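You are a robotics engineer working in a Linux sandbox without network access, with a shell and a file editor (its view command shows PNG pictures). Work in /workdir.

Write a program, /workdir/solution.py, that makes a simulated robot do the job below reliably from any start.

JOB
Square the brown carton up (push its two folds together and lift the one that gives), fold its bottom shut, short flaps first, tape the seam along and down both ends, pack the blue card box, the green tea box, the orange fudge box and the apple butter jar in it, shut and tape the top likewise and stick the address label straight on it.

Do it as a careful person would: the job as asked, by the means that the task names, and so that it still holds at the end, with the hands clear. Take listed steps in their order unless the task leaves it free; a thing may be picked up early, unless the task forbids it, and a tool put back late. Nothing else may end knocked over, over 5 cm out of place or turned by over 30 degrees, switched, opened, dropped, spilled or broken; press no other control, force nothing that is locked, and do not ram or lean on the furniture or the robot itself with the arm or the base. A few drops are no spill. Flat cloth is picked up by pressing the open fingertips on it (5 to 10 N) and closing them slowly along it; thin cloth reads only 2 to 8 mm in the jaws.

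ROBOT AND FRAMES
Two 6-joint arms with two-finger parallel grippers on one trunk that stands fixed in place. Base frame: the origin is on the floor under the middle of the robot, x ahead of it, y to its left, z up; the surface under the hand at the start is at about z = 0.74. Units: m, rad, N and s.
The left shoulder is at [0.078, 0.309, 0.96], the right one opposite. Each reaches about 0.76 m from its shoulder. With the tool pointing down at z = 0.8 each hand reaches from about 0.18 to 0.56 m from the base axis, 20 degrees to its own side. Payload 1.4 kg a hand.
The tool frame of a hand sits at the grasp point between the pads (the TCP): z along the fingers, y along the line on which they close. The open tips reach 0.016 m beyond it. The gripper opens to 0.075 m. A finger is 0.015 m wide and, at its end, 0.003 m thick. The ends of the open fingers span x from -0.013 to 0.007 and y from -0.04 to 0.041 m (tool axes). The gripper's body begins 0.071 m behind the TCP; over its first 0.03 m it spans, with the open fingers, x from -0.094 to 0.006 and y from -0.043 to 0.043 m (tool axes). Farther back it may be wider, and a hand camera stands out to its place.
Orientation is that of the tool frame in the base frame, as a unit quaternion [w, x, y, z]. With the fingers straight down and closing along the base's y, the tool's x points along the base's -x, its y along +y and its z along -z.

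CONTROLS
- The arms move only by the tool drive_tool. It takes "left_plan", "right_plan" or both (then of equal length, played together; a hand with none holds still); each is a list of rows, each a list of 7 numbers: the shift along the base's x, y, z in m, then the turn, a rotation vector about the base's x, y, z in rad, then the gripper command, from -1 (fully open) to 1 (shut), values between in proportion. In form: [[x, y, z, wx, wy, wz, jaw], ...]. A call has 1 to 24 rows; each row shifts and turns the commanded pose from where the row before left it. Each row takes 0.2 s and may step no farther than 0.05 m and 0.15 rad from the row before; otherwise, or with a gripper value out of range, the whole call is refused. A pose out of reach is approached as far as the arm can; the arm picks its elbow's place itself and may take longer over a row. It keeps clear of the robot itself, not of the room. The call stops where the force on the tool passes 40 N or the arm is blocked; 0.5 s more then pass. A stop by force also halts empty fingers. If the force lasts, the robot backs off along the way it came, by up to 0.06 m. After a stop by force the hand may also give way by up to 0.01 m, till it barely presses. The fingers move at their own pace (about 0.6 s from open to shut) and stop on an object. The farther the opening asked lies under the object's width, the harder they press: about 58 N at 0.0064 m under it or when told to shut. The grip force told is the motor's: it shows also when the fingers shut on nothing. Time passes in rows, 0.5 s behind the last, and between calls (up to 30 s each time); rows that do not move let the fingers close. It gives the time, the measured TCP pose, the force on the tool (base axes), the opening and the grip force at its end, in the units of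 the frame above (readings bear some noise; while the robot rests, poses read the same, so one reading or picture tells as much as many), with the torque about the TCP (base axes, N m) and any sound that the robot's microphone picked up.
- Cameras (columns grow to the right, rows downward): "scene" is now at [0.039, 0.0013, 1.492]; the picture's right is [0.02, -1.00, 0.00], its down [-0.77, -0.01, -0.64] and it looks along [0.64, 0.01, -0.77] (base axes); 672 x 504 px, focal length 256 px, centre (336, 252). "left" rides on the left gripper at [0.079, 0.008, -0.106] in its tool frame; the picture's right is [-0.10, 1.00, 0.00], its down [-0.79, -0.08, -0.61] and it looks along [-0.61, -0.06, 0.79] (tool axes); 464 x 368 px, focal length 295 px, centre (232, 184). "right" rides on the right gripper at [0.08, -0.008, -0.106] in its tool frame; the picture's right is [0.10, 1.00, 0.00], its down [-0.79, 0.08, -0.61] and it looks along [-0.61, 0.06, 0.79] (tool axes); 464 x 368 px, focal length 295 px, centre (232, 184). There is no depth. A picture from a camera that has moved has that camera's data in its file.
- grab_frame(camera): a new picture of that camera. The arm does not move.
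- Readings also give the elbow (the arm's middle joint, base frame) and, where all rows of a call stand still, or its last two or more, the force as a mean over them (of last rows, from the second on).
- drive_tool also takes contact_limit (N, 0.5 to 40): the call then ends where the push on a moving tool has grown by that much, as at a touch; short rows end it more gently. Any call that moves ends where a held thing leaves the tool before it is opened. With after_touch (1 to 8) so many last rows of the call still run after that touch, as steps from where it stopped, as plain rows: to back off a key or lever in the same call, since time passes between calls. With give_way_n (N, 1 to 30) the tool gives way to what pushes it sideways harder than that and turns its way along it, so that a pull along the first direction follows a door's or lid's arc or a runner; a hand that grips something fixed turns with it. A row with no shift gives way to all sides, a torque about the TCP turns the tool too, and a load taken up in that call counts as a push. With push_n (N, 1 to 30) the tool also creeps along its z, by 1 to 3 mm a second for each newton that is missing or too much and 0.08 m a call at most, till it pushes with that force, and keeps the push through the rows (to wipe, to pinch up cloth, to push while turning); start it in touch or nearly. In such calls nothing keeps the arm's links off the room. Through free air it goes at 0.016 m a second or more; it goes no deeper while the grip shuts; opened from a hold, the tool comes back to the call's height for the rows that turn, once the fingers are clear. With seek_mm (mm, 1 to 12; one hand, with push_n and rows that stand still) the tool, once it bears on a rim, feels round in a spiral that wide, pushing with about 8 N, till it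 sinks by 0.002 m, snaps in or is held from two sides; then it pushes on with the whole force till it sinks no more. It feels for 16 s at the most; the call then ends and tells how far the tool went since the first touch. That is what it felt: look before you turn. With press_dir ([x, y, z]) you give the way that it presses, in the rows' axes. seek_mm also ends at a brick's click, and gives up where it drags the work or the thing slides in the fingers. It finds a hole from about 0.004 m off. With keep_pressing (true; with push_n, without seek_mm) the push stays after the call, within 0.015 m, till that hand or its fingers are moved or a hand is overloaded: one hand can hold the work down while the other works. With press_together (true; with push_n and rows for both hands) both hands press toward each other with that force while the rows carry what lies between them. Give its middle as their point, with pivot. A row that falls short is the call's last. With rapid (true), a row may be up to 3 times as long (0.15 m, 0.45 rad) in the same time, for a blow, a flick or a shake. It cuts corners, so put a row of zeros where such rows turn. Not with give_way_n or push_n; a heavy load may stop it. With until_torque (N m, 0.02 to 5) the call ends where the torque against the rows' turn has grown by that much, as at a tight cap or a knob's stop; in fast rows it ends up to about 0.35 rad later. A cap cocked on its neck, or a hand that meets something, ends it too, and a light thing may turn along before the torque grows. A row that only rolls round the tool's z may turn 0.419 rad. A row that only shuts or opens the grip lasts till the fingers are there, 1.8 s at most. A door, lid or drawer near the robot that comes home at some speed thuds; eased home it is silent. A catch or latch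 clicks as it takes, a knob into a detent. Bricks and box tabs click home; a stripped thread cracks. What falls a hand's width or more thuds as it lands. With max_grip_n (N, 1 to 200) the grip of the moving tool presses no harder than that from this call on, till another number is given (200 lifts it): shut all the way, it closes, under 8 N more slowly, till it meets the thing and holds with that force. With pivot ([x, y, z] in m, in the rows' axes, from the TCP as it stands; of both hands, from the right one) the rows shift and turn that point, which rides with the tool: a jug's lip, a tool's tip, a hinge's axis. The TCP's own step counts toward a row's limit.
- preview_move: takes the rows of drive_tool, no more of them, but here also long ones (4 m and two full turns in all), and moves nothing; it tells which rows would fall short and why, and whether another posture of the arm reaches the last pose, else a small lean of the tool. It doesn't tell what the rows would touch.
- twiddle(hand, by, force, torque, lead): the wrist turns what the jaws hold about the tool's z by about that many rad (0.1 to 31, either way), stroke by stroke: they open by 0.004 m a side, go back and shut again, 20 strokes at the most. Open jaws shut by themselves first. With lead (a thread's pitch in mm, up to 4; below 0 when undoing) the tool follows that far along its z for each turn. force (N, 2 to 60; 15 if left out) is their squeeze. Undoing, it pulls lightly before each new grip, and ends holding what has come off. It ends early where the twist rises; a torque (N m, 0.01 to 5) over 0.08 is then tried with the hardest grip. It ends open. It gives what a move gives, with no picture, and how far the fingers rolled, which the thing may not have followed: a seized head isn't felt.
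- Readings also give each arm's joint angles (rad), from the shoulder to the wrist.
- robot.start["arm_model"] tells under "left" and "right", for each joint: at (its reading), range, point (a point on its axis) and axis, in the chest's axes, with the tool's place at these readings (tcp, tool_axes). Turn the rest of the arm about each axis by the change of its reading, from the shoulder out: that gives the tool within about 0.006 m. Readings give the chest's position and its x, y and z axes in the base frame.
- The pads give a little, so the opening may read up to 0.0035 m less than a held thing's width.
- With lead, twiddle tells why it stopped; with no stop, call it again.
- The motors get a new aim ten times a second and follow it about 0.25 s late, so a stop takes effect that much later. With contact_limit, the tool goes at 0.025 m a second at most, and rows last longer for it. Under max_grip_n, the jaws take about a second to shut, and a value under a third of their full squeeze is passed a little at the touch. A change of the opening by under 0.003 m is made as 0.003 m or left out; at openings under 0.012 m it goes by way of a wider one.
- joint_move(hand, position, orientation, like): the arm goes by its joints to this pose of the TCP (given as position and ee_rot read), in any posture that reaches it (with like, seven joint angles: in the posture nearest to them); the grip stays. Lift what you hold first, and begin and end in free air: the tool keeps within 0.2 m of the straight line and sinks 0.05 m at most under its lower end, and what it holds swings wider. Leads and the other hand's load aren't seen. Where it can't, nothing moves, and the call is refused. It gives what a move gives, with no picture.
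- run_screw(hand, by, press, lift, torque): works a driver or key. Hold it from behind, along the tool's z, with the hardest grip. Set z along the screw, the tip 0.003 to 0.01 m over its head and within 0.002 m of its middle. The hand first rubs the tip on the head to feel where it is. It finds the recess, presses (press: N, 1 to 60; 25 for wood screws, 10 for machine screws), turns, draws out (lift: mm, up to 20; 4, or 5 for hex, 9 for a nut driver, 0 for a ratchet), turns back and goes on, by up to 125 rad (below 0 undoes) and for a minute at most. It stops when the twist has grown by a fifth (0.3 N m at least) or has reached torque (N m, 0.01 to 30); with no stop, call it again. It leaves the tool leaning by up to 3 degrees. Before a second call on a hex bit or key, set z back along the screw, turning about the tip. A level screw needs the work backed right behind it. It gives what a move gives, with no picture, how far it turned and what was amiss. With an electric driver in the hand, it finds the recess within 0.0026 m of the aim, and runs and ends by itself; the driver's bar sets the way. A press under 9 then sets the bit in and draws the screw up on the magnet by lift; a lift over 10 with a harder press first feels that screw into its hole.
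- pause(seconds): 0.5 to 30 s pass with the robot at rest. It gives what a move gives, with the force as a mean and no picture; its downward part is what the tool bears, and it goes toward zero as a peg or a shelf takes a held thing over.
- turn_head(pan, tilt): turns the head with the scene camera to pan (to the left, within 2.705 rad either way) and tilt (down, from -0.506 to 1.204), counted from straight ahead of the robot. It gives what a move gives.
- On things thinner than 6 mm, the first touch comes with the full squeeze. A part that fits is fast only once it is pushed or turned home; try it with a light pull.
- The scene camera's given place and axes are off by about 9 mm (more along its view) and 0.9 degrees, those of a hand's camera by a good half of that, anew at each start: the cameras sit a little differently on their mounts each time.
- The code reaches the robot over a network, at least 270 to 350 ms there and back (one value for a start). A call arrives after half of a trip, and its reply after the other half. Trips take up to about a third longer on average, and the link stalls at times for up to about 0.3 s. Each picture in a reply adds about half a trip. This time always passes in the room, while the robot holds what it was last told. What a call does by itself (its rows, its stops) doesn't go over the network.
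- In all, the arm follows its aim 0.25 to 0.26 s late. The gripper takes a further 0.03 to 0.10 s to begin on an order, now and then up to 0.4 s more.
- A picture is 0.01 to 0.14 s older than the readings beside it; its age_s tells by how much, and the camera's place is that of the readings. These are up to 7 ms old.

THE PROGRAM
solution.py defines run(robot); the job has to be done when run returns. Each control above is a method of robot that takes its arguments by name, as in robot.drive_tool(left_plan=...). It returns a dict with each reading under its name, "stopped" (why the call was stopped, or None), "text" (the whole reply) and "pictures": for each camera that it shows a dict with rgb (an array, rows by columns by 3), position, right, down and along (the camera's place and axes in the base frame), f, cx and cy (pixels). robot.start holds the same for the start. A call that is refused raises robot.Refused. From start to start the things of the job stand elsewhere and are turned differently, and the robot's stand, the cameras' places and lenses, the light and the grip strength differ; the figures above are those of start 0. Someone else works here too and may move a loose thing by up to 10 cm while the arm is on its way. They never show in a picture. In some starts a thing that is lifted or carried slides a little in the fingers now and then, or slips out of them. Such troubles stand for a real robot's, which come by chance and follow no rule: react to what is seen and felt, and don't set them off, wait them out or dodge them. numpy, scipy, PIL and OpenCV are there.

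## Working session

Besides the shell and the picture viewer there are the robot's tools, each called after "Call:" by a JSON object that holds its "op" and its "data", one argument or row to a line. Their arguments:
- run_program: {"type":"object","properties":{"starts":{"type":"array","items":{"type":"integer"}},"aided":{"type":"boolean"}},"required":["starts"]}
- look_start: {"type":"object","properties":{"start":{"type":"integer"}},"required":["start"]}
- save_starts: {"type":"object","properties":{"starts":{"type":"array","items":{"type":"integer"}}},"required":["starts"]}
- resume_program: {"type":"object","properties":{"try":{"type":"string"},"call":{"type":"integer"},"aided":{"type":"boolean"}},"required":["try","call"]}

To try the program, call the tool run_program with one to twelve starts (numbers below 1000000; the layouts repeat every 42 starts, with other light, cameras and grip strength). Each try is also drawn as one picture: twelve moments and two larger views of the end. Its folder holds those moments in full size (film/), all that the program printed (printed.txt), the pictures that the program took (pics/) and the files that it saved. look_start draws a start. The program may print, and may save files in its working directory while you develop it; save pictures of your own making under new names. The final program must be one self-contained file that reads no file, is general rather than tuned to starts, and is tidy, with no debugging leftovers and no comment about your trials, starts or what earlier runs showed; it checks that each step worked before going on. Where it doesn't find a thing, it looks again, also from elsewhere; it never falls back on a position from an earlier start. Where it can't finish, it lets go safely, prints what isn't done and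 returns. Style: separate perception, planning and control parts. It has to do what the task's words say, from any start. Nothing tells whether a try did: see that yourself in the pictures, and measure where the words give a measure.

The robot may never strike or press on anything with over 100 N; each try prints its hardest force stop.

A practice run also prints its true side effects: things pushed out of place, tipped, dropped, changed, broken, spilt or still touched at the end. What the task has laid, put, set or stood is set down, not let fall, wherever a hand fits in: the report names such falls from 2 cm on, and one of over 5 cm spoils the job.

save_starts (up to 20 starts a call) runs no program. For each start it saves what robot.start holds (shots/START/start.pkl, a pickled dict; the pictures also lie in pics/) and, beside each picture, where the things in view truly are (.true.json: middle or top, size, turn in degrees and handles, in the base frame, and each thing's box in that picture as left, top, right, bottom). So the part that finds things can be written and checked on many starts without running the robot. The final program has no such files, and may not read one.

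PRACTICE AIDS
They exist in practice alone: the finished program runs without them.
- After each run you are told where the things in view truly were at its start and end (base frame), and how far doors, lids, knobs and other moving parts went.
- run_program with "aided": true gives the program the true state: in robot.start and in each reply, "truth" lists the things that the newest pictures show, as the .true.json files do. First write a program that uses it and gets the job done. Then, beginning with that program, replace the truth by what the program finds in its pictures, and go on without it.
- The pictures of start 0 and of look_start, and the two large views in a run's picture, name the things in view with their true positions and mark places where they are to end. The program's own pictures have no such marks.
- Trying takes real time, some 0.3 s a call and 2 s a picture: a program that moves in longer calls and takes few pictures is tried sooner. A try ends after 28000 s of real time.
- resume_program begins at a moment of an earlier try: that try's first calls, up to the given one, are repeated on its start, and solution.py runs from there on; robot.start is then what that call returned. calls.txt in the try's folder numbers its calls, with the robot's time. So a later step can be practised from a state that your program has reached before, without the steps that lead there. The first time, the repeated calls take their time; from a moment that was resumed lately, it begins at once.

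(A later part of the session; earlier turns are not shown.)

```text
truly, at the start (base frame, m): brown carton middle [0.325, -0.038, 0.742], turned -91.0 degrees; blue card box middle [0.547, 0.069, 0.75], turned -60.0 degrees; brown carton inside top [0.28, -0.037, 0.823], turned -91.0 degrees; green tea box middle [0.284, 0.255, 0.759], turned 98.0 degrees; orange fudge box middle [0.359, 0.276, 0.755], turned -93.0 degrees; apple butter jar middle [0.379, 0.178, 0.764], turned 180.0 degrees; address label middle [0.495, 0.231, 0.815], turned -62.0 degrees; label feeder middle [0.518, 0.243, 0.777], turned -62.0 degrees; brown carton left bottom flap middle [0.238, -0.006, 0.748], turned to 0.0 degrees (shut 90.0, open 0.0); brown carton front bottom flap middle [0.234, -0.036, 0.742], turned to 0.0 degrees (shut 90.0, open 0.0); brown carton left wall middle [0.325, -0.008, 0.748], turned to 2.0 degrees (shut 90.0, open 0.0); brown carton back bottom flap middle [0.231, -0.196, 0.751], turned to 0.0 degrees (shut 90.0, open 0.0); brown carton back wall middle [0.323, -0.198, 0.751], turned to 178.0 degrees (shut 90.0, open 0.0); brown carton left top flap middle [0.413, -0.009, 0.748], turned to 0.0 degrees (shut 90.0, open 0.0); brown carton front top flap middle [0.416, -0.039, 0.742], turned to 0.0 degrees (shut 90.0, open 0.0); brown carton back top flap middle [0.414, -0.199, 0.751], turned to 0.0 degrees (shut 90.0, open 0.0)
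truly, at the end (base frame, m): brown carton middle [0.325, -0.038, 0.742], turned -91.0 degrees; blue card box middle [0.547, 0.069, 0.75], turned -60.0 degrees; brown carton inside top [0.28, -0.037, 0.823], turned -91.0 degrees; green tea box middle [0.284, 0.255, 0.759], turned 98.0 degrees; orange fudge box middle [0.359, 0.276, 0.755], turned -93.0 degrees; apple butter jar middle [0.379, 0.178, 0.764], turned 180.0 degrees; address label middle [0.495, 0.231, 0.815], turned -62.0 degrees; brown carton back top flap middle [0.414, -0.199, 0.751], turned to 0.0 degrees (shut 90.0, open 0.0); brown carton back wall middle [0.323, -0.198, 0.751], turned to 178.0 degrees (shut 90.0, open 0.0); label feeder middle [0.518, 0.243, 0.777], turned -62.0 degrees; brown carton back bottom flap middle [0.231, -0.196, 0.751], turned to 0.0 degrees (shut 90.0, open 0.0); brown carton left top flap middle [0.413, -0.009, 0.748], turned to 0.0 degrees (shut 90.0, open 0.0); brown carton front top flap middle [0.416, -0.039, 0.742], turned to 0.0 degrees (shut 90.0, open 0.0); brown carton left wall middle [0.325, -0.008, 0.748], turned to 2.0 degrees (shut 90.0, open 0.0); brown carton left bottom flap middle [0.238, -0.006, 0.748], turned to 0.0 degrees (shut 90.0, open 0.0); brown carton front bottom flap middle [0.234, -0.036, 0.742], turned to 0.0 degrees (shut 90.0, open 0.0)
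truly, parts that move: brown carton left bottom flap turns from 90 (shut) to 0 (open) degrees: 0 at the start, 0 to 0 on the way, 0 at the end; brown carton front bottom flap turns from 90 (shut) to 0 (open) degrees: 0 at the start, 0 to 0 on the way, 0 at the end; brown carton left wall turns from 90 (shut) to 0 (open) degrees: 2 at the start, 2 to 2 on the way, 2 at the end; brown carton back bottom flap turns from 90 (shut) to 0 (open) degrees: 0 at the start, 0 to 0 on the way, 0 at the end; brown carton back wall turns from 90 (shut) to 0 (open) degrees: 178 at the start, 178 to 178 on the way, 178 at the end; brown carton left top flap turns from 90 (shut) to 0 (open) degrees: 0 at the start, 0 to 0 on the way, 0 at the end; brown carton front top flap turns from 90 (shut) to 0 (open) degrees: 0 at the start, 0 to 0 on the way, 0 at the end; brown carton back top flap turns from 90 (shut) to 0 (open) degrees: 0 at the start, 0 to 0 on the way, 0 at the end
[ 0.4 -0.1 -0.2] [0.9 1.1 1. ] 55.9

start 27: the program ran to its end; ended at 56 s after 22 calls; force stops 0; side effects: none; picture: runs/054_start27/film.png
truly, at the start (base frame, m): blue card box middle [0.282, 0.284, 0.75], turned 146.0 degrees; brown carton inside top [0.339, -0.122, 0.823], turned -115.0 degrees; green tea box middle [0.407, 0.249, 0.759], turned -149.0 degrees; orange fudge box middle [0.36, 0.108, 0.755], turned 156.0 degrees; apple butter jar middle [0.255, 0.062, 0.764], turned 111.0 degrees; address label middle [0.522, 0.12, 0.815], turned -87.0 degrees; brown carton left bottom flap middle [0.313, -0.077, 0.748], turned to 0.0 degrees (shut 90.0, open 0.0); brown carton front bottom flap middle [0.297, -0.103, 0.742], turned to 0.0 degrees (shut 90.0, open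 0.0); brown carton left wall middle [0.392, -0.113, 0.748], turned to 2.0 degrees (shut 90.0, open 0.0); brown carton back bottom flap middle [0.23, -0.248, 0.751], turned to 0.0 degrees (shut 90.0, open 0.0); brown carton left top flap middle [0.472, -0.15, 0.748], turned to 0.0 degrees (shut 90.0, open 0.0); brown carton front top flap middle [0.463, -0.179, 0.742], turned to 0.0 degrees (shut 90.0, open 0.0); brown carton back wall middle [0.313, -0.286, 0.751], turned to 178.0 degrees (shut 90.0, open 0.0); brown carton back top flap middle [0.397, -0.324, 0.751], turned to 0.0 degrees (shut 90.0, open 0.0); label feeder middle [0.548, 0.122, 0.777], turned -87.0 degrees; leaflet middle [0.668, -0.263, 0.873], turned -92.0 degrees
truly, at the end (base frame, m): blue card box middle [0.282, 0.284, 0.75], turned 146.0 degrees; brown carton inside top [0.339, -0.122, 0.823], turned -115.0 degrees; green tea box middle [0.407, 0.249, 0.759], turned -149.0 degrees; orange fudge box middle [0.36, 0.108, 0.755], turned 156.0 degrees; apple butter jar middle [0.255, 0.062, 0.764], turned 111.0 degrees; address label middle [0.522, 0.12, 0.815], turned -87.0 degrees; brown carton front top flap middle [0.463, -0.179, 0.742], turned to 0.0 degrees (shut 90.0, open 0.0); brown carton left wall middle [0.392, -0.113, 0.748], turned to 2.0 degrees (shut 90.0, open 0.0); brown carton left top flap middle [0.472, -0.15, 0.748], turned to 0.0 degrees (shut 90.0, open 0.0); brown carton back wall middle [0.313, -0.286, 0.751], turned to 178.0 degrees (shut 90.0, open 0.0); brown carton back top flap middle [0.397, -0.324, 0.751], turned to 0.0 degrees (shut 90.0, open 0.0); label feeder middle [0.548, 0.122, 0.777], turned -87.0 degrees; brown carton front bottom flap middle [0.297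, -0.103, 0.742], turned to 0.0 degrees (shut 90.0, open 0.0); brown carton left bottom flap middle [0.313, -0.077, 0.748], turned to 0.0 degrees (shut 90.0, open 0.0); brown carton back bottom flap middle [0.23, -0.248, 0.751], turned to 0.0 degrees (shut 90.0, open 0.0); leaflet middle [0.668, -0.263, 0.873], turned -92.0 degrees
truly, parts that move: brown carton left bottom flap turns from 90 (shut) to 0 (open) degrees: 0 at the start, 0 to 0 on the way, 0 at the end; brown carton front bottom flap turns from 90 (shut) to 0 (open) degrees: 0 at the start, 0 to 0 on the way, 0 at the end; brown carton left wall turns from 90 (shut) to 0 (open) degrees: 2 at the start, 2 to 2 on the way, 2 at the end; brown carton back bottom flap turns from 90 (shut) to 0 (open) degrees: 0 at the start, 0 to 0 on the way, 0 at the end; brown carton left top flap turns from 90 (shut) to 0 (open) degrees: 0 at the start, 0 to 0 on the way, 0 at the end; brown carton front top flap turns from 90 (shut) to 0 (open) degrees: 0 at the start, 0 to 0 on the way, 0 at the end; brown carton back wall turns from 90 (shut) to 0 (open) degrees: 178 at the start, 178 to 178 on the way, 178 at the end; brown carton back top flap turns from 90 (shut) to 0 (open) degrees: 0 at the start, 0 to 0 on the way, 0 at the end
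[-0.  -0.4 -0.7] [1.4 1.1 2. ] 55.5

start 29: the program ran to its end; ended at 55 s after 22 calls; force stops 0; side effects: none; picture: runs/054_start29/film.png
truly, at the start (base frame, m): blue card box middle [0.266, 0.077, 0.75], turned 166.0 degrees; brown carton inside top [0.243, -0.119, 0.823], turned -84.0 degrees; green tea box middle [0.322, 0.191, 0.759], turned 52.0 degrees; orange fudge box middle [0.441, 0.203, 0.755], turned 70.0 degrees; apple butter jar middle [0.395, 0.066, 0.764], turned -46.0 degrees; address label middle [0.557, 0.141, 0.815], turned -62.0 degrees; brown carton left wall middle [0.284, -0.084, 0.748], turned to 2.0 degrees (shut 90.0, open 0.0); brown carton left bottom flap middle [0.197, -0.093, 0.748], turned to 0.0 degrees (shut 90.0, open 0.0); brown carton front bottom flap middle [0.197, -0.124, 0.742], turned to 0.0 degrees (shut 90.0, open 0.0); brown carton left top flap middle [0.371, -0.075, 0.748], turned to 0.0 degrees (shut 90.0, open 0.0); brown carton front top flap middle [0.378, -0.104, 0.742], turned to 0.0 degrees (shut 90.0, open 0.0); brown carton back wall middle [0.304, -0.273, 0.751], turned to 178.0 degrees (shut 90.0, open 0.0); brown carton back bottom flap middle [0.213, -0.283, 0.751], turned to 0.0 degrees (shut 90.0, open 0.0); brown carton back top flap middle [0.395, -0.263, 0.751], turned to 0.0 degrees (shut 90.0, open 0.0)
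truly, at the end (base frame, m): blue card box middle [0.266, 0.077, 0.75], turned 166.0 degrees; brown carton inside top [0.243, -0.119, 0.823], turned -84.0 degrees; green tea box middle [0.322, 0.191, 0.759], turned 52.0 degrees; orange fudge box middle [0.441, 0.203, 0.755], turned 70.0 degrees; apple butter jar middle [0.395, 0.066, 0.764], turned -46.0 degrees; address label middle [0.557, 0.141, 0.815], turned -62.0 degrees; brown carton back top flap middle [0.395, -0.263, 0.751], turned to 0.0 degrees (shut 90.0, open 0.0); brown carton back wall middle [0.304, -0.273, 0.751], turned to 178.0 degrees (shut 90.0, open 0.0); brown carton front top flap middle [0.378, -0.104, 0.742], turned to 0.0 degrees (shut 90.0, open 0.0); brown carton left top flap middle [0.371, -0.075, 0.748], turned to 0.0 degrees (shut 90.0, open 0.0); label feeder middle [0.58, 0.153, 0.777], turned -62.0 degrees; brown carton left wall middle [0.284, -0.084, 0.748], turned to 2.0 degrees (shut 90.0, open 0.0); brown carton back bottom flap middle [0.213, -0.283, 0.751], turned to 0.0 degrees (shut 90.0, open 0.0); brown carton front bottom flap middle [0.197, -0.124, 0.742], turned to 0.0 degrees (shut 90.0, open 0.0); brown carton left bottom flap middle [0.197, -0.093, 0.748], turned to 0.0 degrees (shut 90.0, open 0.0); red tape gun middle [0.361, -0.471, 0.769], turned 12.0 degrees
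truly, parts that move: brown carton left wall turns from 90 (shut) to 0 (open) degrees: 2 at the start, 2 to 2 on the way, 2 at the end; brown carton left bottom flap turns from 90 (shut) to 0 (open) degrees: 0 at the start, 0 to 0 on the way, 0 at the end; brown carton front bottom flap turns from 90 (shut) to 0 (open) degrees: 0 at the start, 0 to 0 on the way, 0 at the end; brown carton left top flap turns from 90 (shut) to 0 (open) degrees: 0 at the start, 0 to 0 on the way, 0 at the end; brown carton front top flap turns from 90 (shut) to 0 (open) degrees: 0 at the start, 0 to 0 on the way, 0 at the end; brown carton back wall turns from 90 (shut) to 0 (open) degrees: 178 at the start, 178 to 178 on the way, 178 at the end; brown carton back bottom flap turns from 90 (shut) to 0 (open) degrees: 0 at the start, 0 to 0 on the way, 0 at the end; brown carton back top flap turns from 90 (shut) to 0 (open) degrees: 0 at the start, 0 to 0 on the way, 0 at the end
[-0.1  0.2 -0.2] [1.6 1.4 0.9] 54.8

start 32: the program ran to its end; ended at 58 s after 22 calls; force stops 0; side effects: none; picture: runs/054_start32/film.png
truly, at the start (base frame, m): brown carton middle [0.401, -0.181, 0.742], turned -66.0 degrees; blue card box middle [0.362, -0.006, 0.75], turned 18.0 degrees; brown carton inside top [0.361, -0.199, 0.823], turned -66.0 degrees; green tea box middle [0.409, 0.138, 0.759], turned 170.0 degrees; orange fudge box middle [0.543, 0.221, 0.755], turned -158.0 degrees; apple butter jar middle [0.588, 0.018, 0.764], turned 121.0 degrees; address label middle [0.69, 0.046, 0.815], turned -111.0 degrees; brown carton left bottom flap middle [0.309, -0.189, 0.748], turned to 0.0 degrees (shut 90.0, open 0.0); brown carton left wall middle [0.389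, -0.154, 0.748], turned to 2.0 degrees (shut 90.0, open 0.0); brown carton front bottom flap middle [0.318, -0.218, 0.742], turned to 0.0 degrees (shut 90.0, open 0.0); brown carton left top flap middle [0.469, -0.119, 0.748], turned to 0.0 degrees (shut 90.0, open 0.0); brown carton front top flap middle [0.485, -0.145, 0.742], turned to 0.0 degrees (shut 90.0, open 0.0); brown carton back bottom flap middle [0.382, -0.365, 0.751], turned to 0.0 degrees (shut 90.0, open 0.0); brown carton back wall middle [0.466, -0.328, 0.751], turned to 178.0 degrees (shut 90.0, open 0.0); brown carton back top flap middle [0.549, -0.291, 0.751], turned to 0.0 degrees (shut 90.0, open 0.0); label feeder middle [0.714, 0.037, 0.777], turned -111.0 degrees
truly, at the end (base frame, m): brown carton middle [0.401, -0.181, 0.742], turned -66.0 degrees; blue card box middle [0.362, -0.006, 0.75], turned 18.0 degrees; brown carton inside top [0.361, -0.199, 0.823], turned -66.0 degrees; green tea box middle [0.409, 0.138, 0.759], turned 170.0 degrees; orange fudge box middle [0.543, 0.221, 0.755], turned -158.0 degrees; apple butter jar middle [0.588, 0.018, 0.764], turned 121.0 degrees; address label middle [0.69, 0.046, 0.815], turned -111.0 degrees; brown carton left wall middle [0.389, -0.154, 0.748], turned to 2.0 degrees (shut 90.0, open 0.0); brown carton left bottom flap middle [0.309, -0.189, 0.748], turned to 0.0 degrees (shut 90.0, open 0.0); brown carton front bottom flap middle [0.318, -0.218, 0.742], turned to 0.0 degrees (shut 90.0, open 0.0); brown carton left top flap middle [0.469, -0.119, 0.748], turned to 0.0 degrees (shut 90.0, open 0.0); brown carton front top flap middle [0.485, -0.145, 0.742], turned to 0.0 degrees (shut 90.0, open 0.0); brown carton back wall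 middle [0.466, -0.328, 0.751], turned to 178.0 degrees (shut 90.0, open 0.0); brown carton back bottom flap middle [0.382, -0.365, 0.751], turned to 0.0 degrees (shut 90.0, open 0.0); brown carton back top flap middle [0.549, -0.291, 0.751], turned to 0.0 degrees (shut 90.0, open 0.0); label feeder middle [0.714, 0.037, 0.777], turned -111.0 degrees
truly, parts that move: brown carton left bottom flap turns from 90 (shut) to 0 (open) degrees: 0 at the start, 0 to 0 on the way, 0 at the end; brown carton left wall turns from 90 (shut) to 0 (open) degrees: 2 at the start, 2 to 2 on the way, 2 at the end; brown carton front bottom flap turns from 90 (shut) to 0 (open) degrees: 0 at the start, 0 to 0 on the way, 0 at the end; brown carton left top flap turns from 90 (shut) to 0 (open) degrees: 0 at the start, 0 to 0 on the way, 0 at the end; brown carton front top flap turns from 90 (shut) to 0 (open) degrees: 0 at the start, 0 to 0 on the way, 0 at the end; brown carton back bottom flap turns from 90 (shut) to 0 (open) degrees: 0 at the start, 0 to 0 on the way, 0 at the end; brown carton back wall turns from 90 (shut) to 0 (open) degrees: 178 at the start, 178 to 178 on the way, 178 at the end; brown carton back top flap turns from 90 (shut) to 0 (open) degrees: 0 at the start, 0 to 0 on the way, 0 at the end
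[ 0.3  0.2 -0.3] [1.2 1.1 0.6] 56.8

start 36: the program ran to its end; ended at 55 s after 22 calls; force stops 0; side effects: none; picture: runs/054_start36/film.png
truly, at the start (base frame, m): blue card box middle [0.393, -0.004, 0.75], turned -173.0 degrees; brown carton inside top [0.273, -0.2, 0.823], turned -72.0 degrees; green tea box middle [0.301, 0.277, 0.759], turned 173.0 degrees; orange fudge box middle [0.407, 0.176, 0.755], turned 103.0 degrees; apple butter jar middle [0.403, 0.087, 0.764], turned 162.0 degrees; address label middle [0.525, 0.151, 0.815], turned -112.0 degrees; brown carton left wall middle [0.306, -0.158, 0.748], turned to 2.0 degrees (shut 90.0, open 0.0); brown carton left bottom flap middle [0.223, -0.185, 0.748], turned to 0.0 degrees (shut 90.0, open 0.0); brown carton left top flap middle [0.389, -0.131, 0.748], turned to 0.0 degrees (shut 90.0, open 0.0); brown carton front bottom flap middle [0.228, -0.215, 0.742], turned to 0.0 degrees (shut 90.0, open 0.0); brown carton front top flap middle [0.402, -0.158, 0.742], turned to 0.0 degrees (shut 90.0, open 0.0); brown carton back wall middle [0.364, -0.339, 0.751], turned to 178.0 degrees (shut 90.0, open 0.0); brown carton back bottom flap middle [0.277, -0.367, 0.751], turned to 0.0 degrees (shut 90.0, open 0.0); brown carton back top flap middle [0.451, -0.311, 0.751], turned to 0.0 degrees (shut 90.0, open 0.0); leaflet middle [0.634, -0.194, 0.873], turned -88.0 degrees; label feeder middle [0.549, 0.141, 0.777], turned -112.0 degrees
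truly, at the end (base frame, m): blue card box middle [0.393, -0.004, 0.75], turned -173.0 degrees; brown carton inside top [0.273, -0.2, 0.823], turned -72.0 degrees; green tea box middle [0.301, 0.277, 0.759], turned 173.0 degrees; orange fudge box middle [0.407, 0.176, 0.755], turned 103.0 degrees; apple butter jar middle [0.403, 0.087, 0.764], turned 162.0 degrees; address label middle [0.525, 0.151, 0.815], turned -112.0 degrees; brown carton front top flap middle [0.402, -0.158, 0.742], turned to 0.0 degrees (shut 90.0, open 0.0); brown carton left top flap middle [0.389, -0.131, 0.748], turned to 0.0 degrees (shut 90.0, open 0.0); brown carton left wall middle [0.306, -0.158, 0.748], turned to 2.0 degrees (shut 90.0, open 0.0); brown carton back top flap middle [0.451, -0.311, 0.751], turned to 0.0 degrees (shut 90.0, open 0.0); label feeder middle [0.549, 0.141, 0.777], turned -112.0 degrees; brown carton back wall middle [0.364, -0.339, 0.751], turned to 178.0 degrees (shut 90.0, open 0.0); brown carton front bottom flap middle [0.228, -0.215, 0.742], turned to 0.0 degrees (shut 90.0, open 0.0); brown carton left bottom flap middle [0.223, -0.185, 0.748], turned to 0.0 degrees (shut 90.0, open 0.0); brown carton back bottom flap middle [0.277, -0.367, 0.751], turned to 0.0 degrees (shut 90.0, open 0.0); leaflet middle [0.634, -0.194, 0.873], turned -88.0 degrees
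truly, parts that move: brown carton left wall turns from 90 (shut) to 0 (open) degrees: 2 at the start, 2 to 2 on the way, 2 at the end; brown carton left bottom flap turns from 90 (shut) to 0 (open) degrees: 0 at the start, 0 to 0 on the way, 0 at the end; brown carton left top flap turns from 90 (shut) to 0 (open) degrees: 0 at the start, 0 to 0 on the way, 0 at the end; brown carton front bottom flap turns from 90 (shut) to 0 (open) degrees: 0 at the start, 0 to 0 on the way, 0 at the end; brown carton front top flap turns from 90 (shut) to 0 (open) degrees: 0 at the start, 0 to 0 on the way, 0 at the end; brown carton back wall turns from 90 (shut) to 0 (open) degrees: 178 at the start, 178 to 178 on the way, 178 at the end; brown carton back bottom flap turns from 90 (shut) to 0 (open) degrees: 0 at the start, 0 to 0 on the way, 0 at the end; brown carton back top flap turns from 90 (shut) to 0 (open) degrees: 0 at the start, 0 to 0 on the way, 0 at the end
[ 0.2  0.2 -0.2] [1.  0.9 0.6] 54.3

start 41: the program ran to its end; ended at 56 s after 22 calls; force stops 0; side effects: none; picture: runs/054_start41/film.png
truly, at the start (base frame, m): blue card box middle [0.326, -0.007, 0.75], turned -173.0 degrees; brown carton inside top [0.371, -0.262, 0.823], turned -76.0 degrees; green tea box middle [0.372, 0.12, 0.759], turned 117.0 degrees; orange fudge box middle [0.463, -0.002, 0.755], turned -133.0 degrees; apple butter jar middle [0.612, 0.161, 0.764], turned 105.0 degrees; address label middle [0.58, -0.002, 0.815], turned -80.0 degrees; brown carton left bottom flap middle [0.322, -0.243, 0.748], turned to 0.0 degrees (shut 90.0, open 0.0); brown carton front bottom flap middle [0.326, -0.274, 0.742], turned to 0.0 degrees (shut 90.0, open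 0.0); brown carton left wall middle [0.407, -0.222, 0.748], turned to 2.0 degrees (shut 90.0, open 0.0); brown carton back bottom flap middle [0.365, -0.429, 0.751], turned to 0.0 degrees (shut 90.0, open 0.0); brown carton back wall middle [0.454, -0.406, 0.751], turned to 178.0 degrees (shut 90.0, open 0.0); brown carton left top flap middle [0.492, -0.201, 0.748], turned to 0.0 degrees (shut 90.0, open 0.0); brown carton front top flap middle [0.503, -0.229, 0.742], turned to 0.0 degrees (shut 90.0, open 0.0); brown carton back top flap middle [0.542, -0.384, 0.751], turned to 0.0 degrees (shut 90.0, open 0.0)
truly, at the end (base frame, m): blue card box middle [0.326, -0.007, 0.75], turned -173.0 degrees; brown carton inside top [0.371, -0.262, 0.823], turned -76.0 degrees; green tea box middle [0.372, 0.12, 0.759], turned 117.0 degrees; orange fudge box middle [0.463, -0.002, 0.755], turned -133.0 degrees; apple butter jar middle [0.612, 0.161, 0.764], turned 105.0 degrees; address label middle [0.58, -0.002, 0.815], turned -80.0 degrees; brown carton left wall middle [0.407, -0.222, 0.748], turned to 2.0 degrees (shut 90.0, open 0.0); brown carton left bottom flap middle [0.322, -0.243, 0.748], turned to 0.0 degrees (shut 90.0, open 0.0); brown carton left top flap middle [0.492, -0.201, 0.748], turned to 0.0 degrees (shut 90.0, open 0.0); brown carton front bottom flap middle [0.326, -0.274, 0.742], turned to 0.0 degrees (shut 90.0, open 0.0); brown carton front top flap middle [0.503, -0.229, 0.742], turned to 0.0 degrees (shut 90.0, open 0.0); brown carton back wall middle [0.454, -0.406, 0.751], turned to 178.0 degrees (shut 90.0, open 0.0); brown carton back bottom flap middle [0.365, -0.429, 0.751], turned to 0.0 degrees (shut 90.0, open 0.0); brown carton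 back top flap middle [0.542, -0.384, 0.751], turned to 0.0 degrees (shut 90.0, open 0.0); label feeder middle [0.605, 0.002, 0.777], turned -80.0 degrees; leaflet middle [0.741, -0.333, 0.873], turned -86.0 degrees
truly, parts that move: brown carton left bottom flap turns from 90 (shut) to 0 (open) degrees: 0 at the start, 0 to 0 on the way, 0 at the end; brown carton front bottom flap turns from 90 (shut) to 0 (open) degrees: 0 at the start, 0 to 0 on the way, 0 at the end; brown carton left wall turns from 90 (shut) to 0 (open) degrees: 2 at the start, 2 to 2 on the way, 2 at the end; brown carton back bottom flap turns from 90 (shut) to 0 (open) degrees: 0 at the start, 0 to 0 on the way, 0 at the end; brown carton back wall turns from 90 (shut) to 0 (open) degrees: 178 at the start, 178 to 178 on the way, 178 at the end; brown carton left top flap turns from 90 (shut) to 0 (open) degrees: 0 at the start, 0 to 0 on the way, 0 at the end; brown carton front top flap turns from 90 (shut) to 0 (open) degrees: 0 at the start, 0 to 0 on the way, 0 at the end; brown carton back top flap turns from 90 (shut) to 0 (open) degrees: 0 at the start, 0 to 0 on the way, 0 at the end
[ 0.3 -0.2 -0.2] [1.1 0.7 0.7] 55.6
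```

```bash
cd /workdir
cat > dv.py <<'E'
import pickle,glob,cv2,numpy as np
def logs(run,start='*'):
    for d in sorted(glob.glob(f'/workdir/runs/{run}_start{start}'),key=lambda d:int(d.split('start')[1])):
        try: L=pickle.load(open(d+'/log.pkl','rb'))
        except FileNotFoundError: continue
        for e in L: e['pic']['rgb']=cv2.imdecode(e['pic']['rgb'],1); e['T']={t['name']:t for t in e.get('truth') or []}
        yield int(d.split('start')[1]),L
def mont(ims,c,name='a'):
    ims=list(ims)
    while len(ims)%c: ims.append(ims[0]*0)
    cv2.imwrite(f'/workdir/v/{name}.png',np.vstack([np.hstack(ims[i:i+c]) for i in range(0,len(ims),c)])[...,::-1])
E
python -c "
from dv import *
mont([L[0]['pic']['rgb'][70:370,150:640] for n,L in logs('054')],3)"
```

```text
(no output)
```

View /workdir/v/a.png

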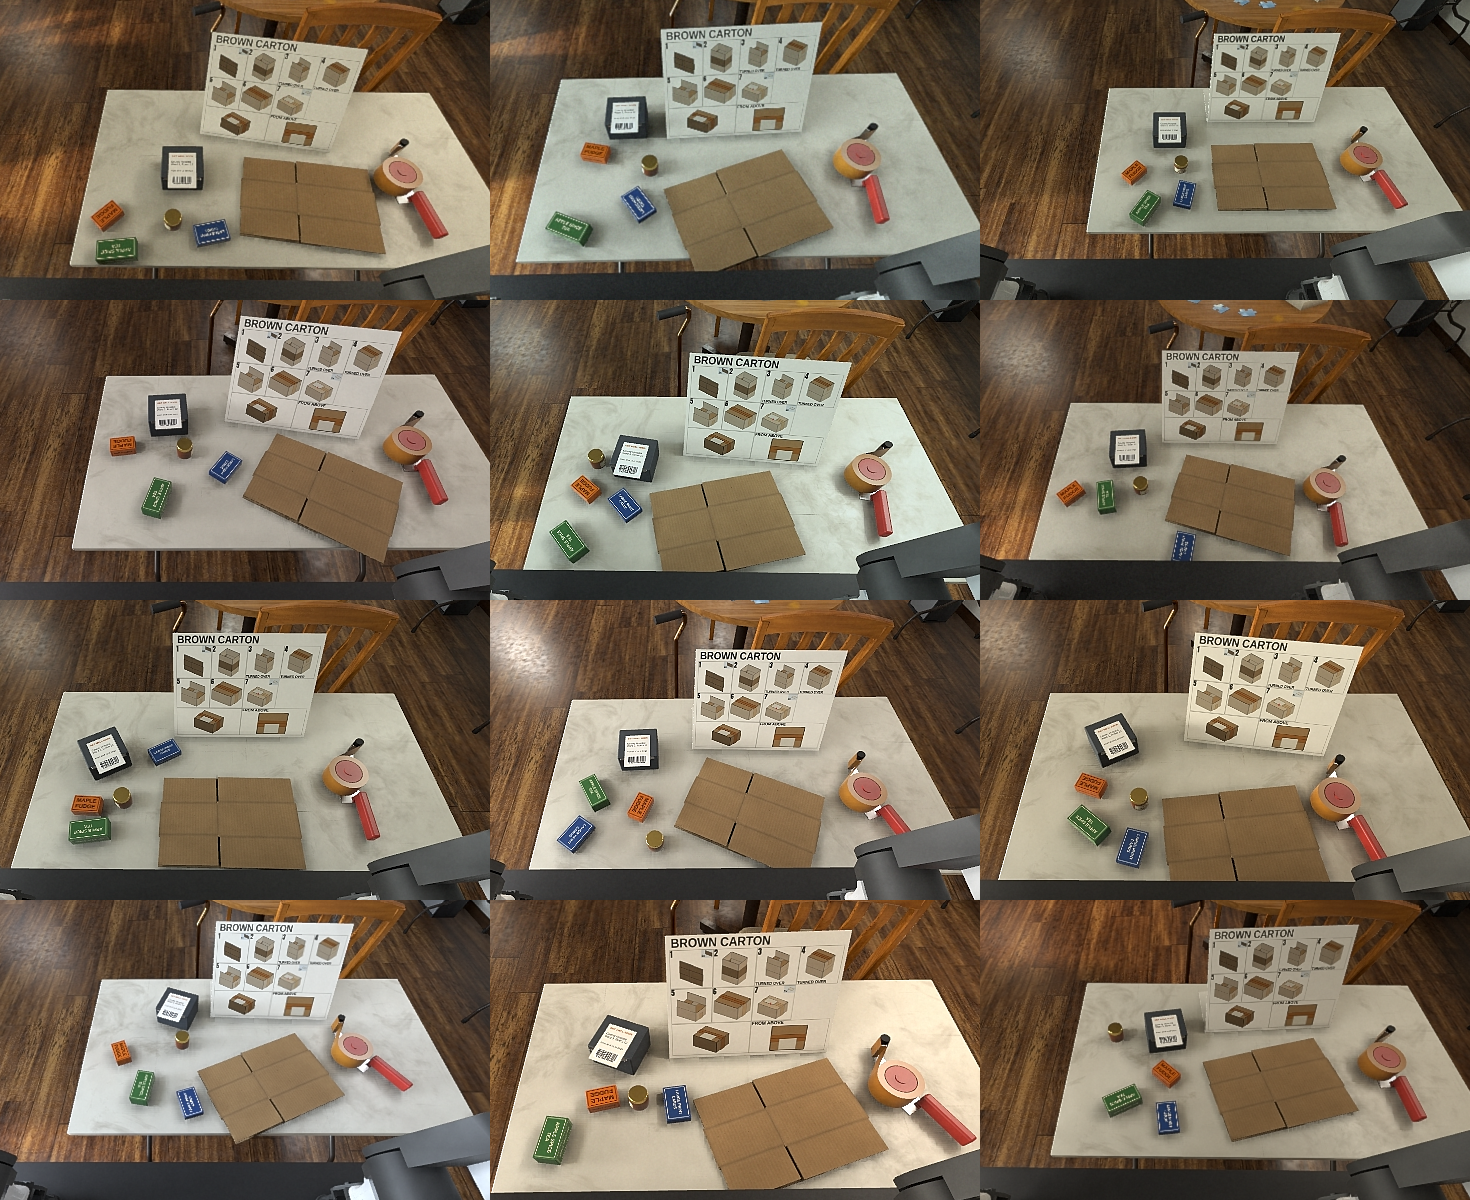

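```bash
cd /workdir && python - <<'E'
from dv import *
from core import *
from vis import proj
ims=[]
for n,L in logs('054'):
    if n not in(7,21,32): continue
    for e in L[1:]:
        for a in ARMS:
            q=np.array(e[a.name+'_joint angles'])[[0,1,3,4,5,6]]; p,R=a.chain(q)[:2]; uv=proj(e['pic'],p+R@TIP); u,v=uv.round().astype(int)
            im=cv2.resize(e['pic']['rgb'][v-18:v+19,u-18:u+19],None,fx=4,fy=4,interpolation=cv2.INTER_CUBIC)
            for sx,sy,z in((.006,.003,.016),(-.008,.003,.016),(.006,-.003,.016),(-.008,-.003,.016),(.006,.016,-.02),(-.014,.016,-.02),(.006,-.016,-.02),(-.014,-.016,-.02)):
                w=(proj(e['pic'],p+R@V(sx,sy,z))-(u-18,v-18)+.5)*4; cv2.circle(im,tuple(w.astype(int)),1,(255,0,0) if z>0 else(0,255,255),-1)
            ims.append(im)
mont(ims,10)
E
```

```text
(no output)
```

View /workdir/v/a.png

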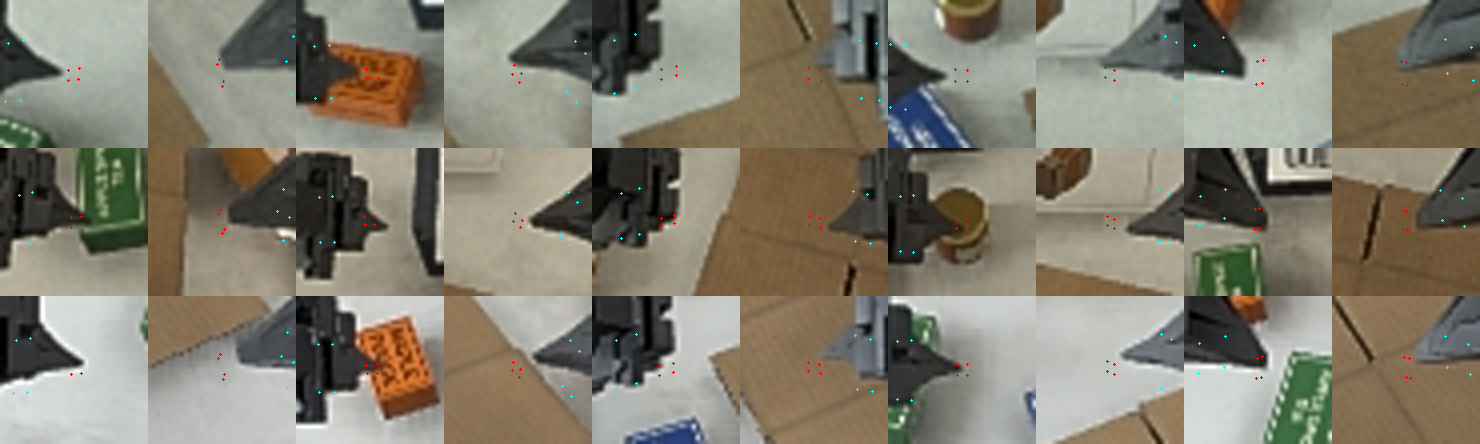

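```bash
cd /workdir && python - <<'E'
from dv import *
from vis import proj
ims=[]
for n,L in logs('054'):
    if n not in(7,21,36,12): continue
    p=L[0]['pic']; im=p['rgb'].astype(float)
    g=np.array([[x,y,.74] for x in np.arange(.3,.6,.01) for y in np.arange(-.6,.35,.01)]); uv=proj(p,g).astype(int); px=im[uv[:,1],uv[:,0]]
    k=(px.mean(1)>np.percentile(px.mean(1),55))&(px.max(1)/(px.min(1)+1)<1.4); w=np.median(px[k],0); t=im/w+.03
    a=np.log(t[...,0]/t[...,1]); b=np.log(t[...,1]/t[...,2])
    ims.append(np.clip(np.dstack([.5+a,.5+b,t.mean(2)*.5]),0,1)[80:360,180:630]*255)
    if n==12:
        f=lambda u,v:print((u,v),np.round([a[v-1:v+2,u-1:u+2].mean(),b[v-1:v+2,u-1:u+2].mean(),t[v-1:v+2,u-1:u+2].mean()],2))
        for u,v in((565,212),(548,222),(556,200),(583,253),(567,186),(470,265),(430,100),(335,214),(334,224),(330,172),(318,178),(500,110),(300,120)): f(u,v)
        big=cv2.resize(p['rgb'][165:290,510:620],None,fx=4.48,fy=4.48,interpolation=cv2.INTER_CUBIC)[:560]
m=np.vstack([np.hstack(ims[:2]),np.hstack(ims[2:])]).astype(np.uint8)
mont([np.hstack([m,big])],1)
E
```

```text
(565, 212) [ 0.55 -0.01  0.65]
(548, 222) [0.38 0.75 0.62]
(556, 200) [0.39 0.12 0.69]
(583, 253) [0.88 0.02 0.62]
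(567, 186) [0.24 0.09 0.15]
(470, 265) [0.2  0.28 0.6 ]
(430, 100) [-0.01 -0.01  1.06]
(335, 214) [0.17 0.63 0.41]
(334, 224) [0.34 0.2  0.36]
(330, 172) [-0.04 -0.09  0.63]
(318, 178) [-0.01 -0.03  0.99]
(500, 110) [-0.02 -0.02  1.17]
(300, 120) [0.31 0.35 0.3 ]
```

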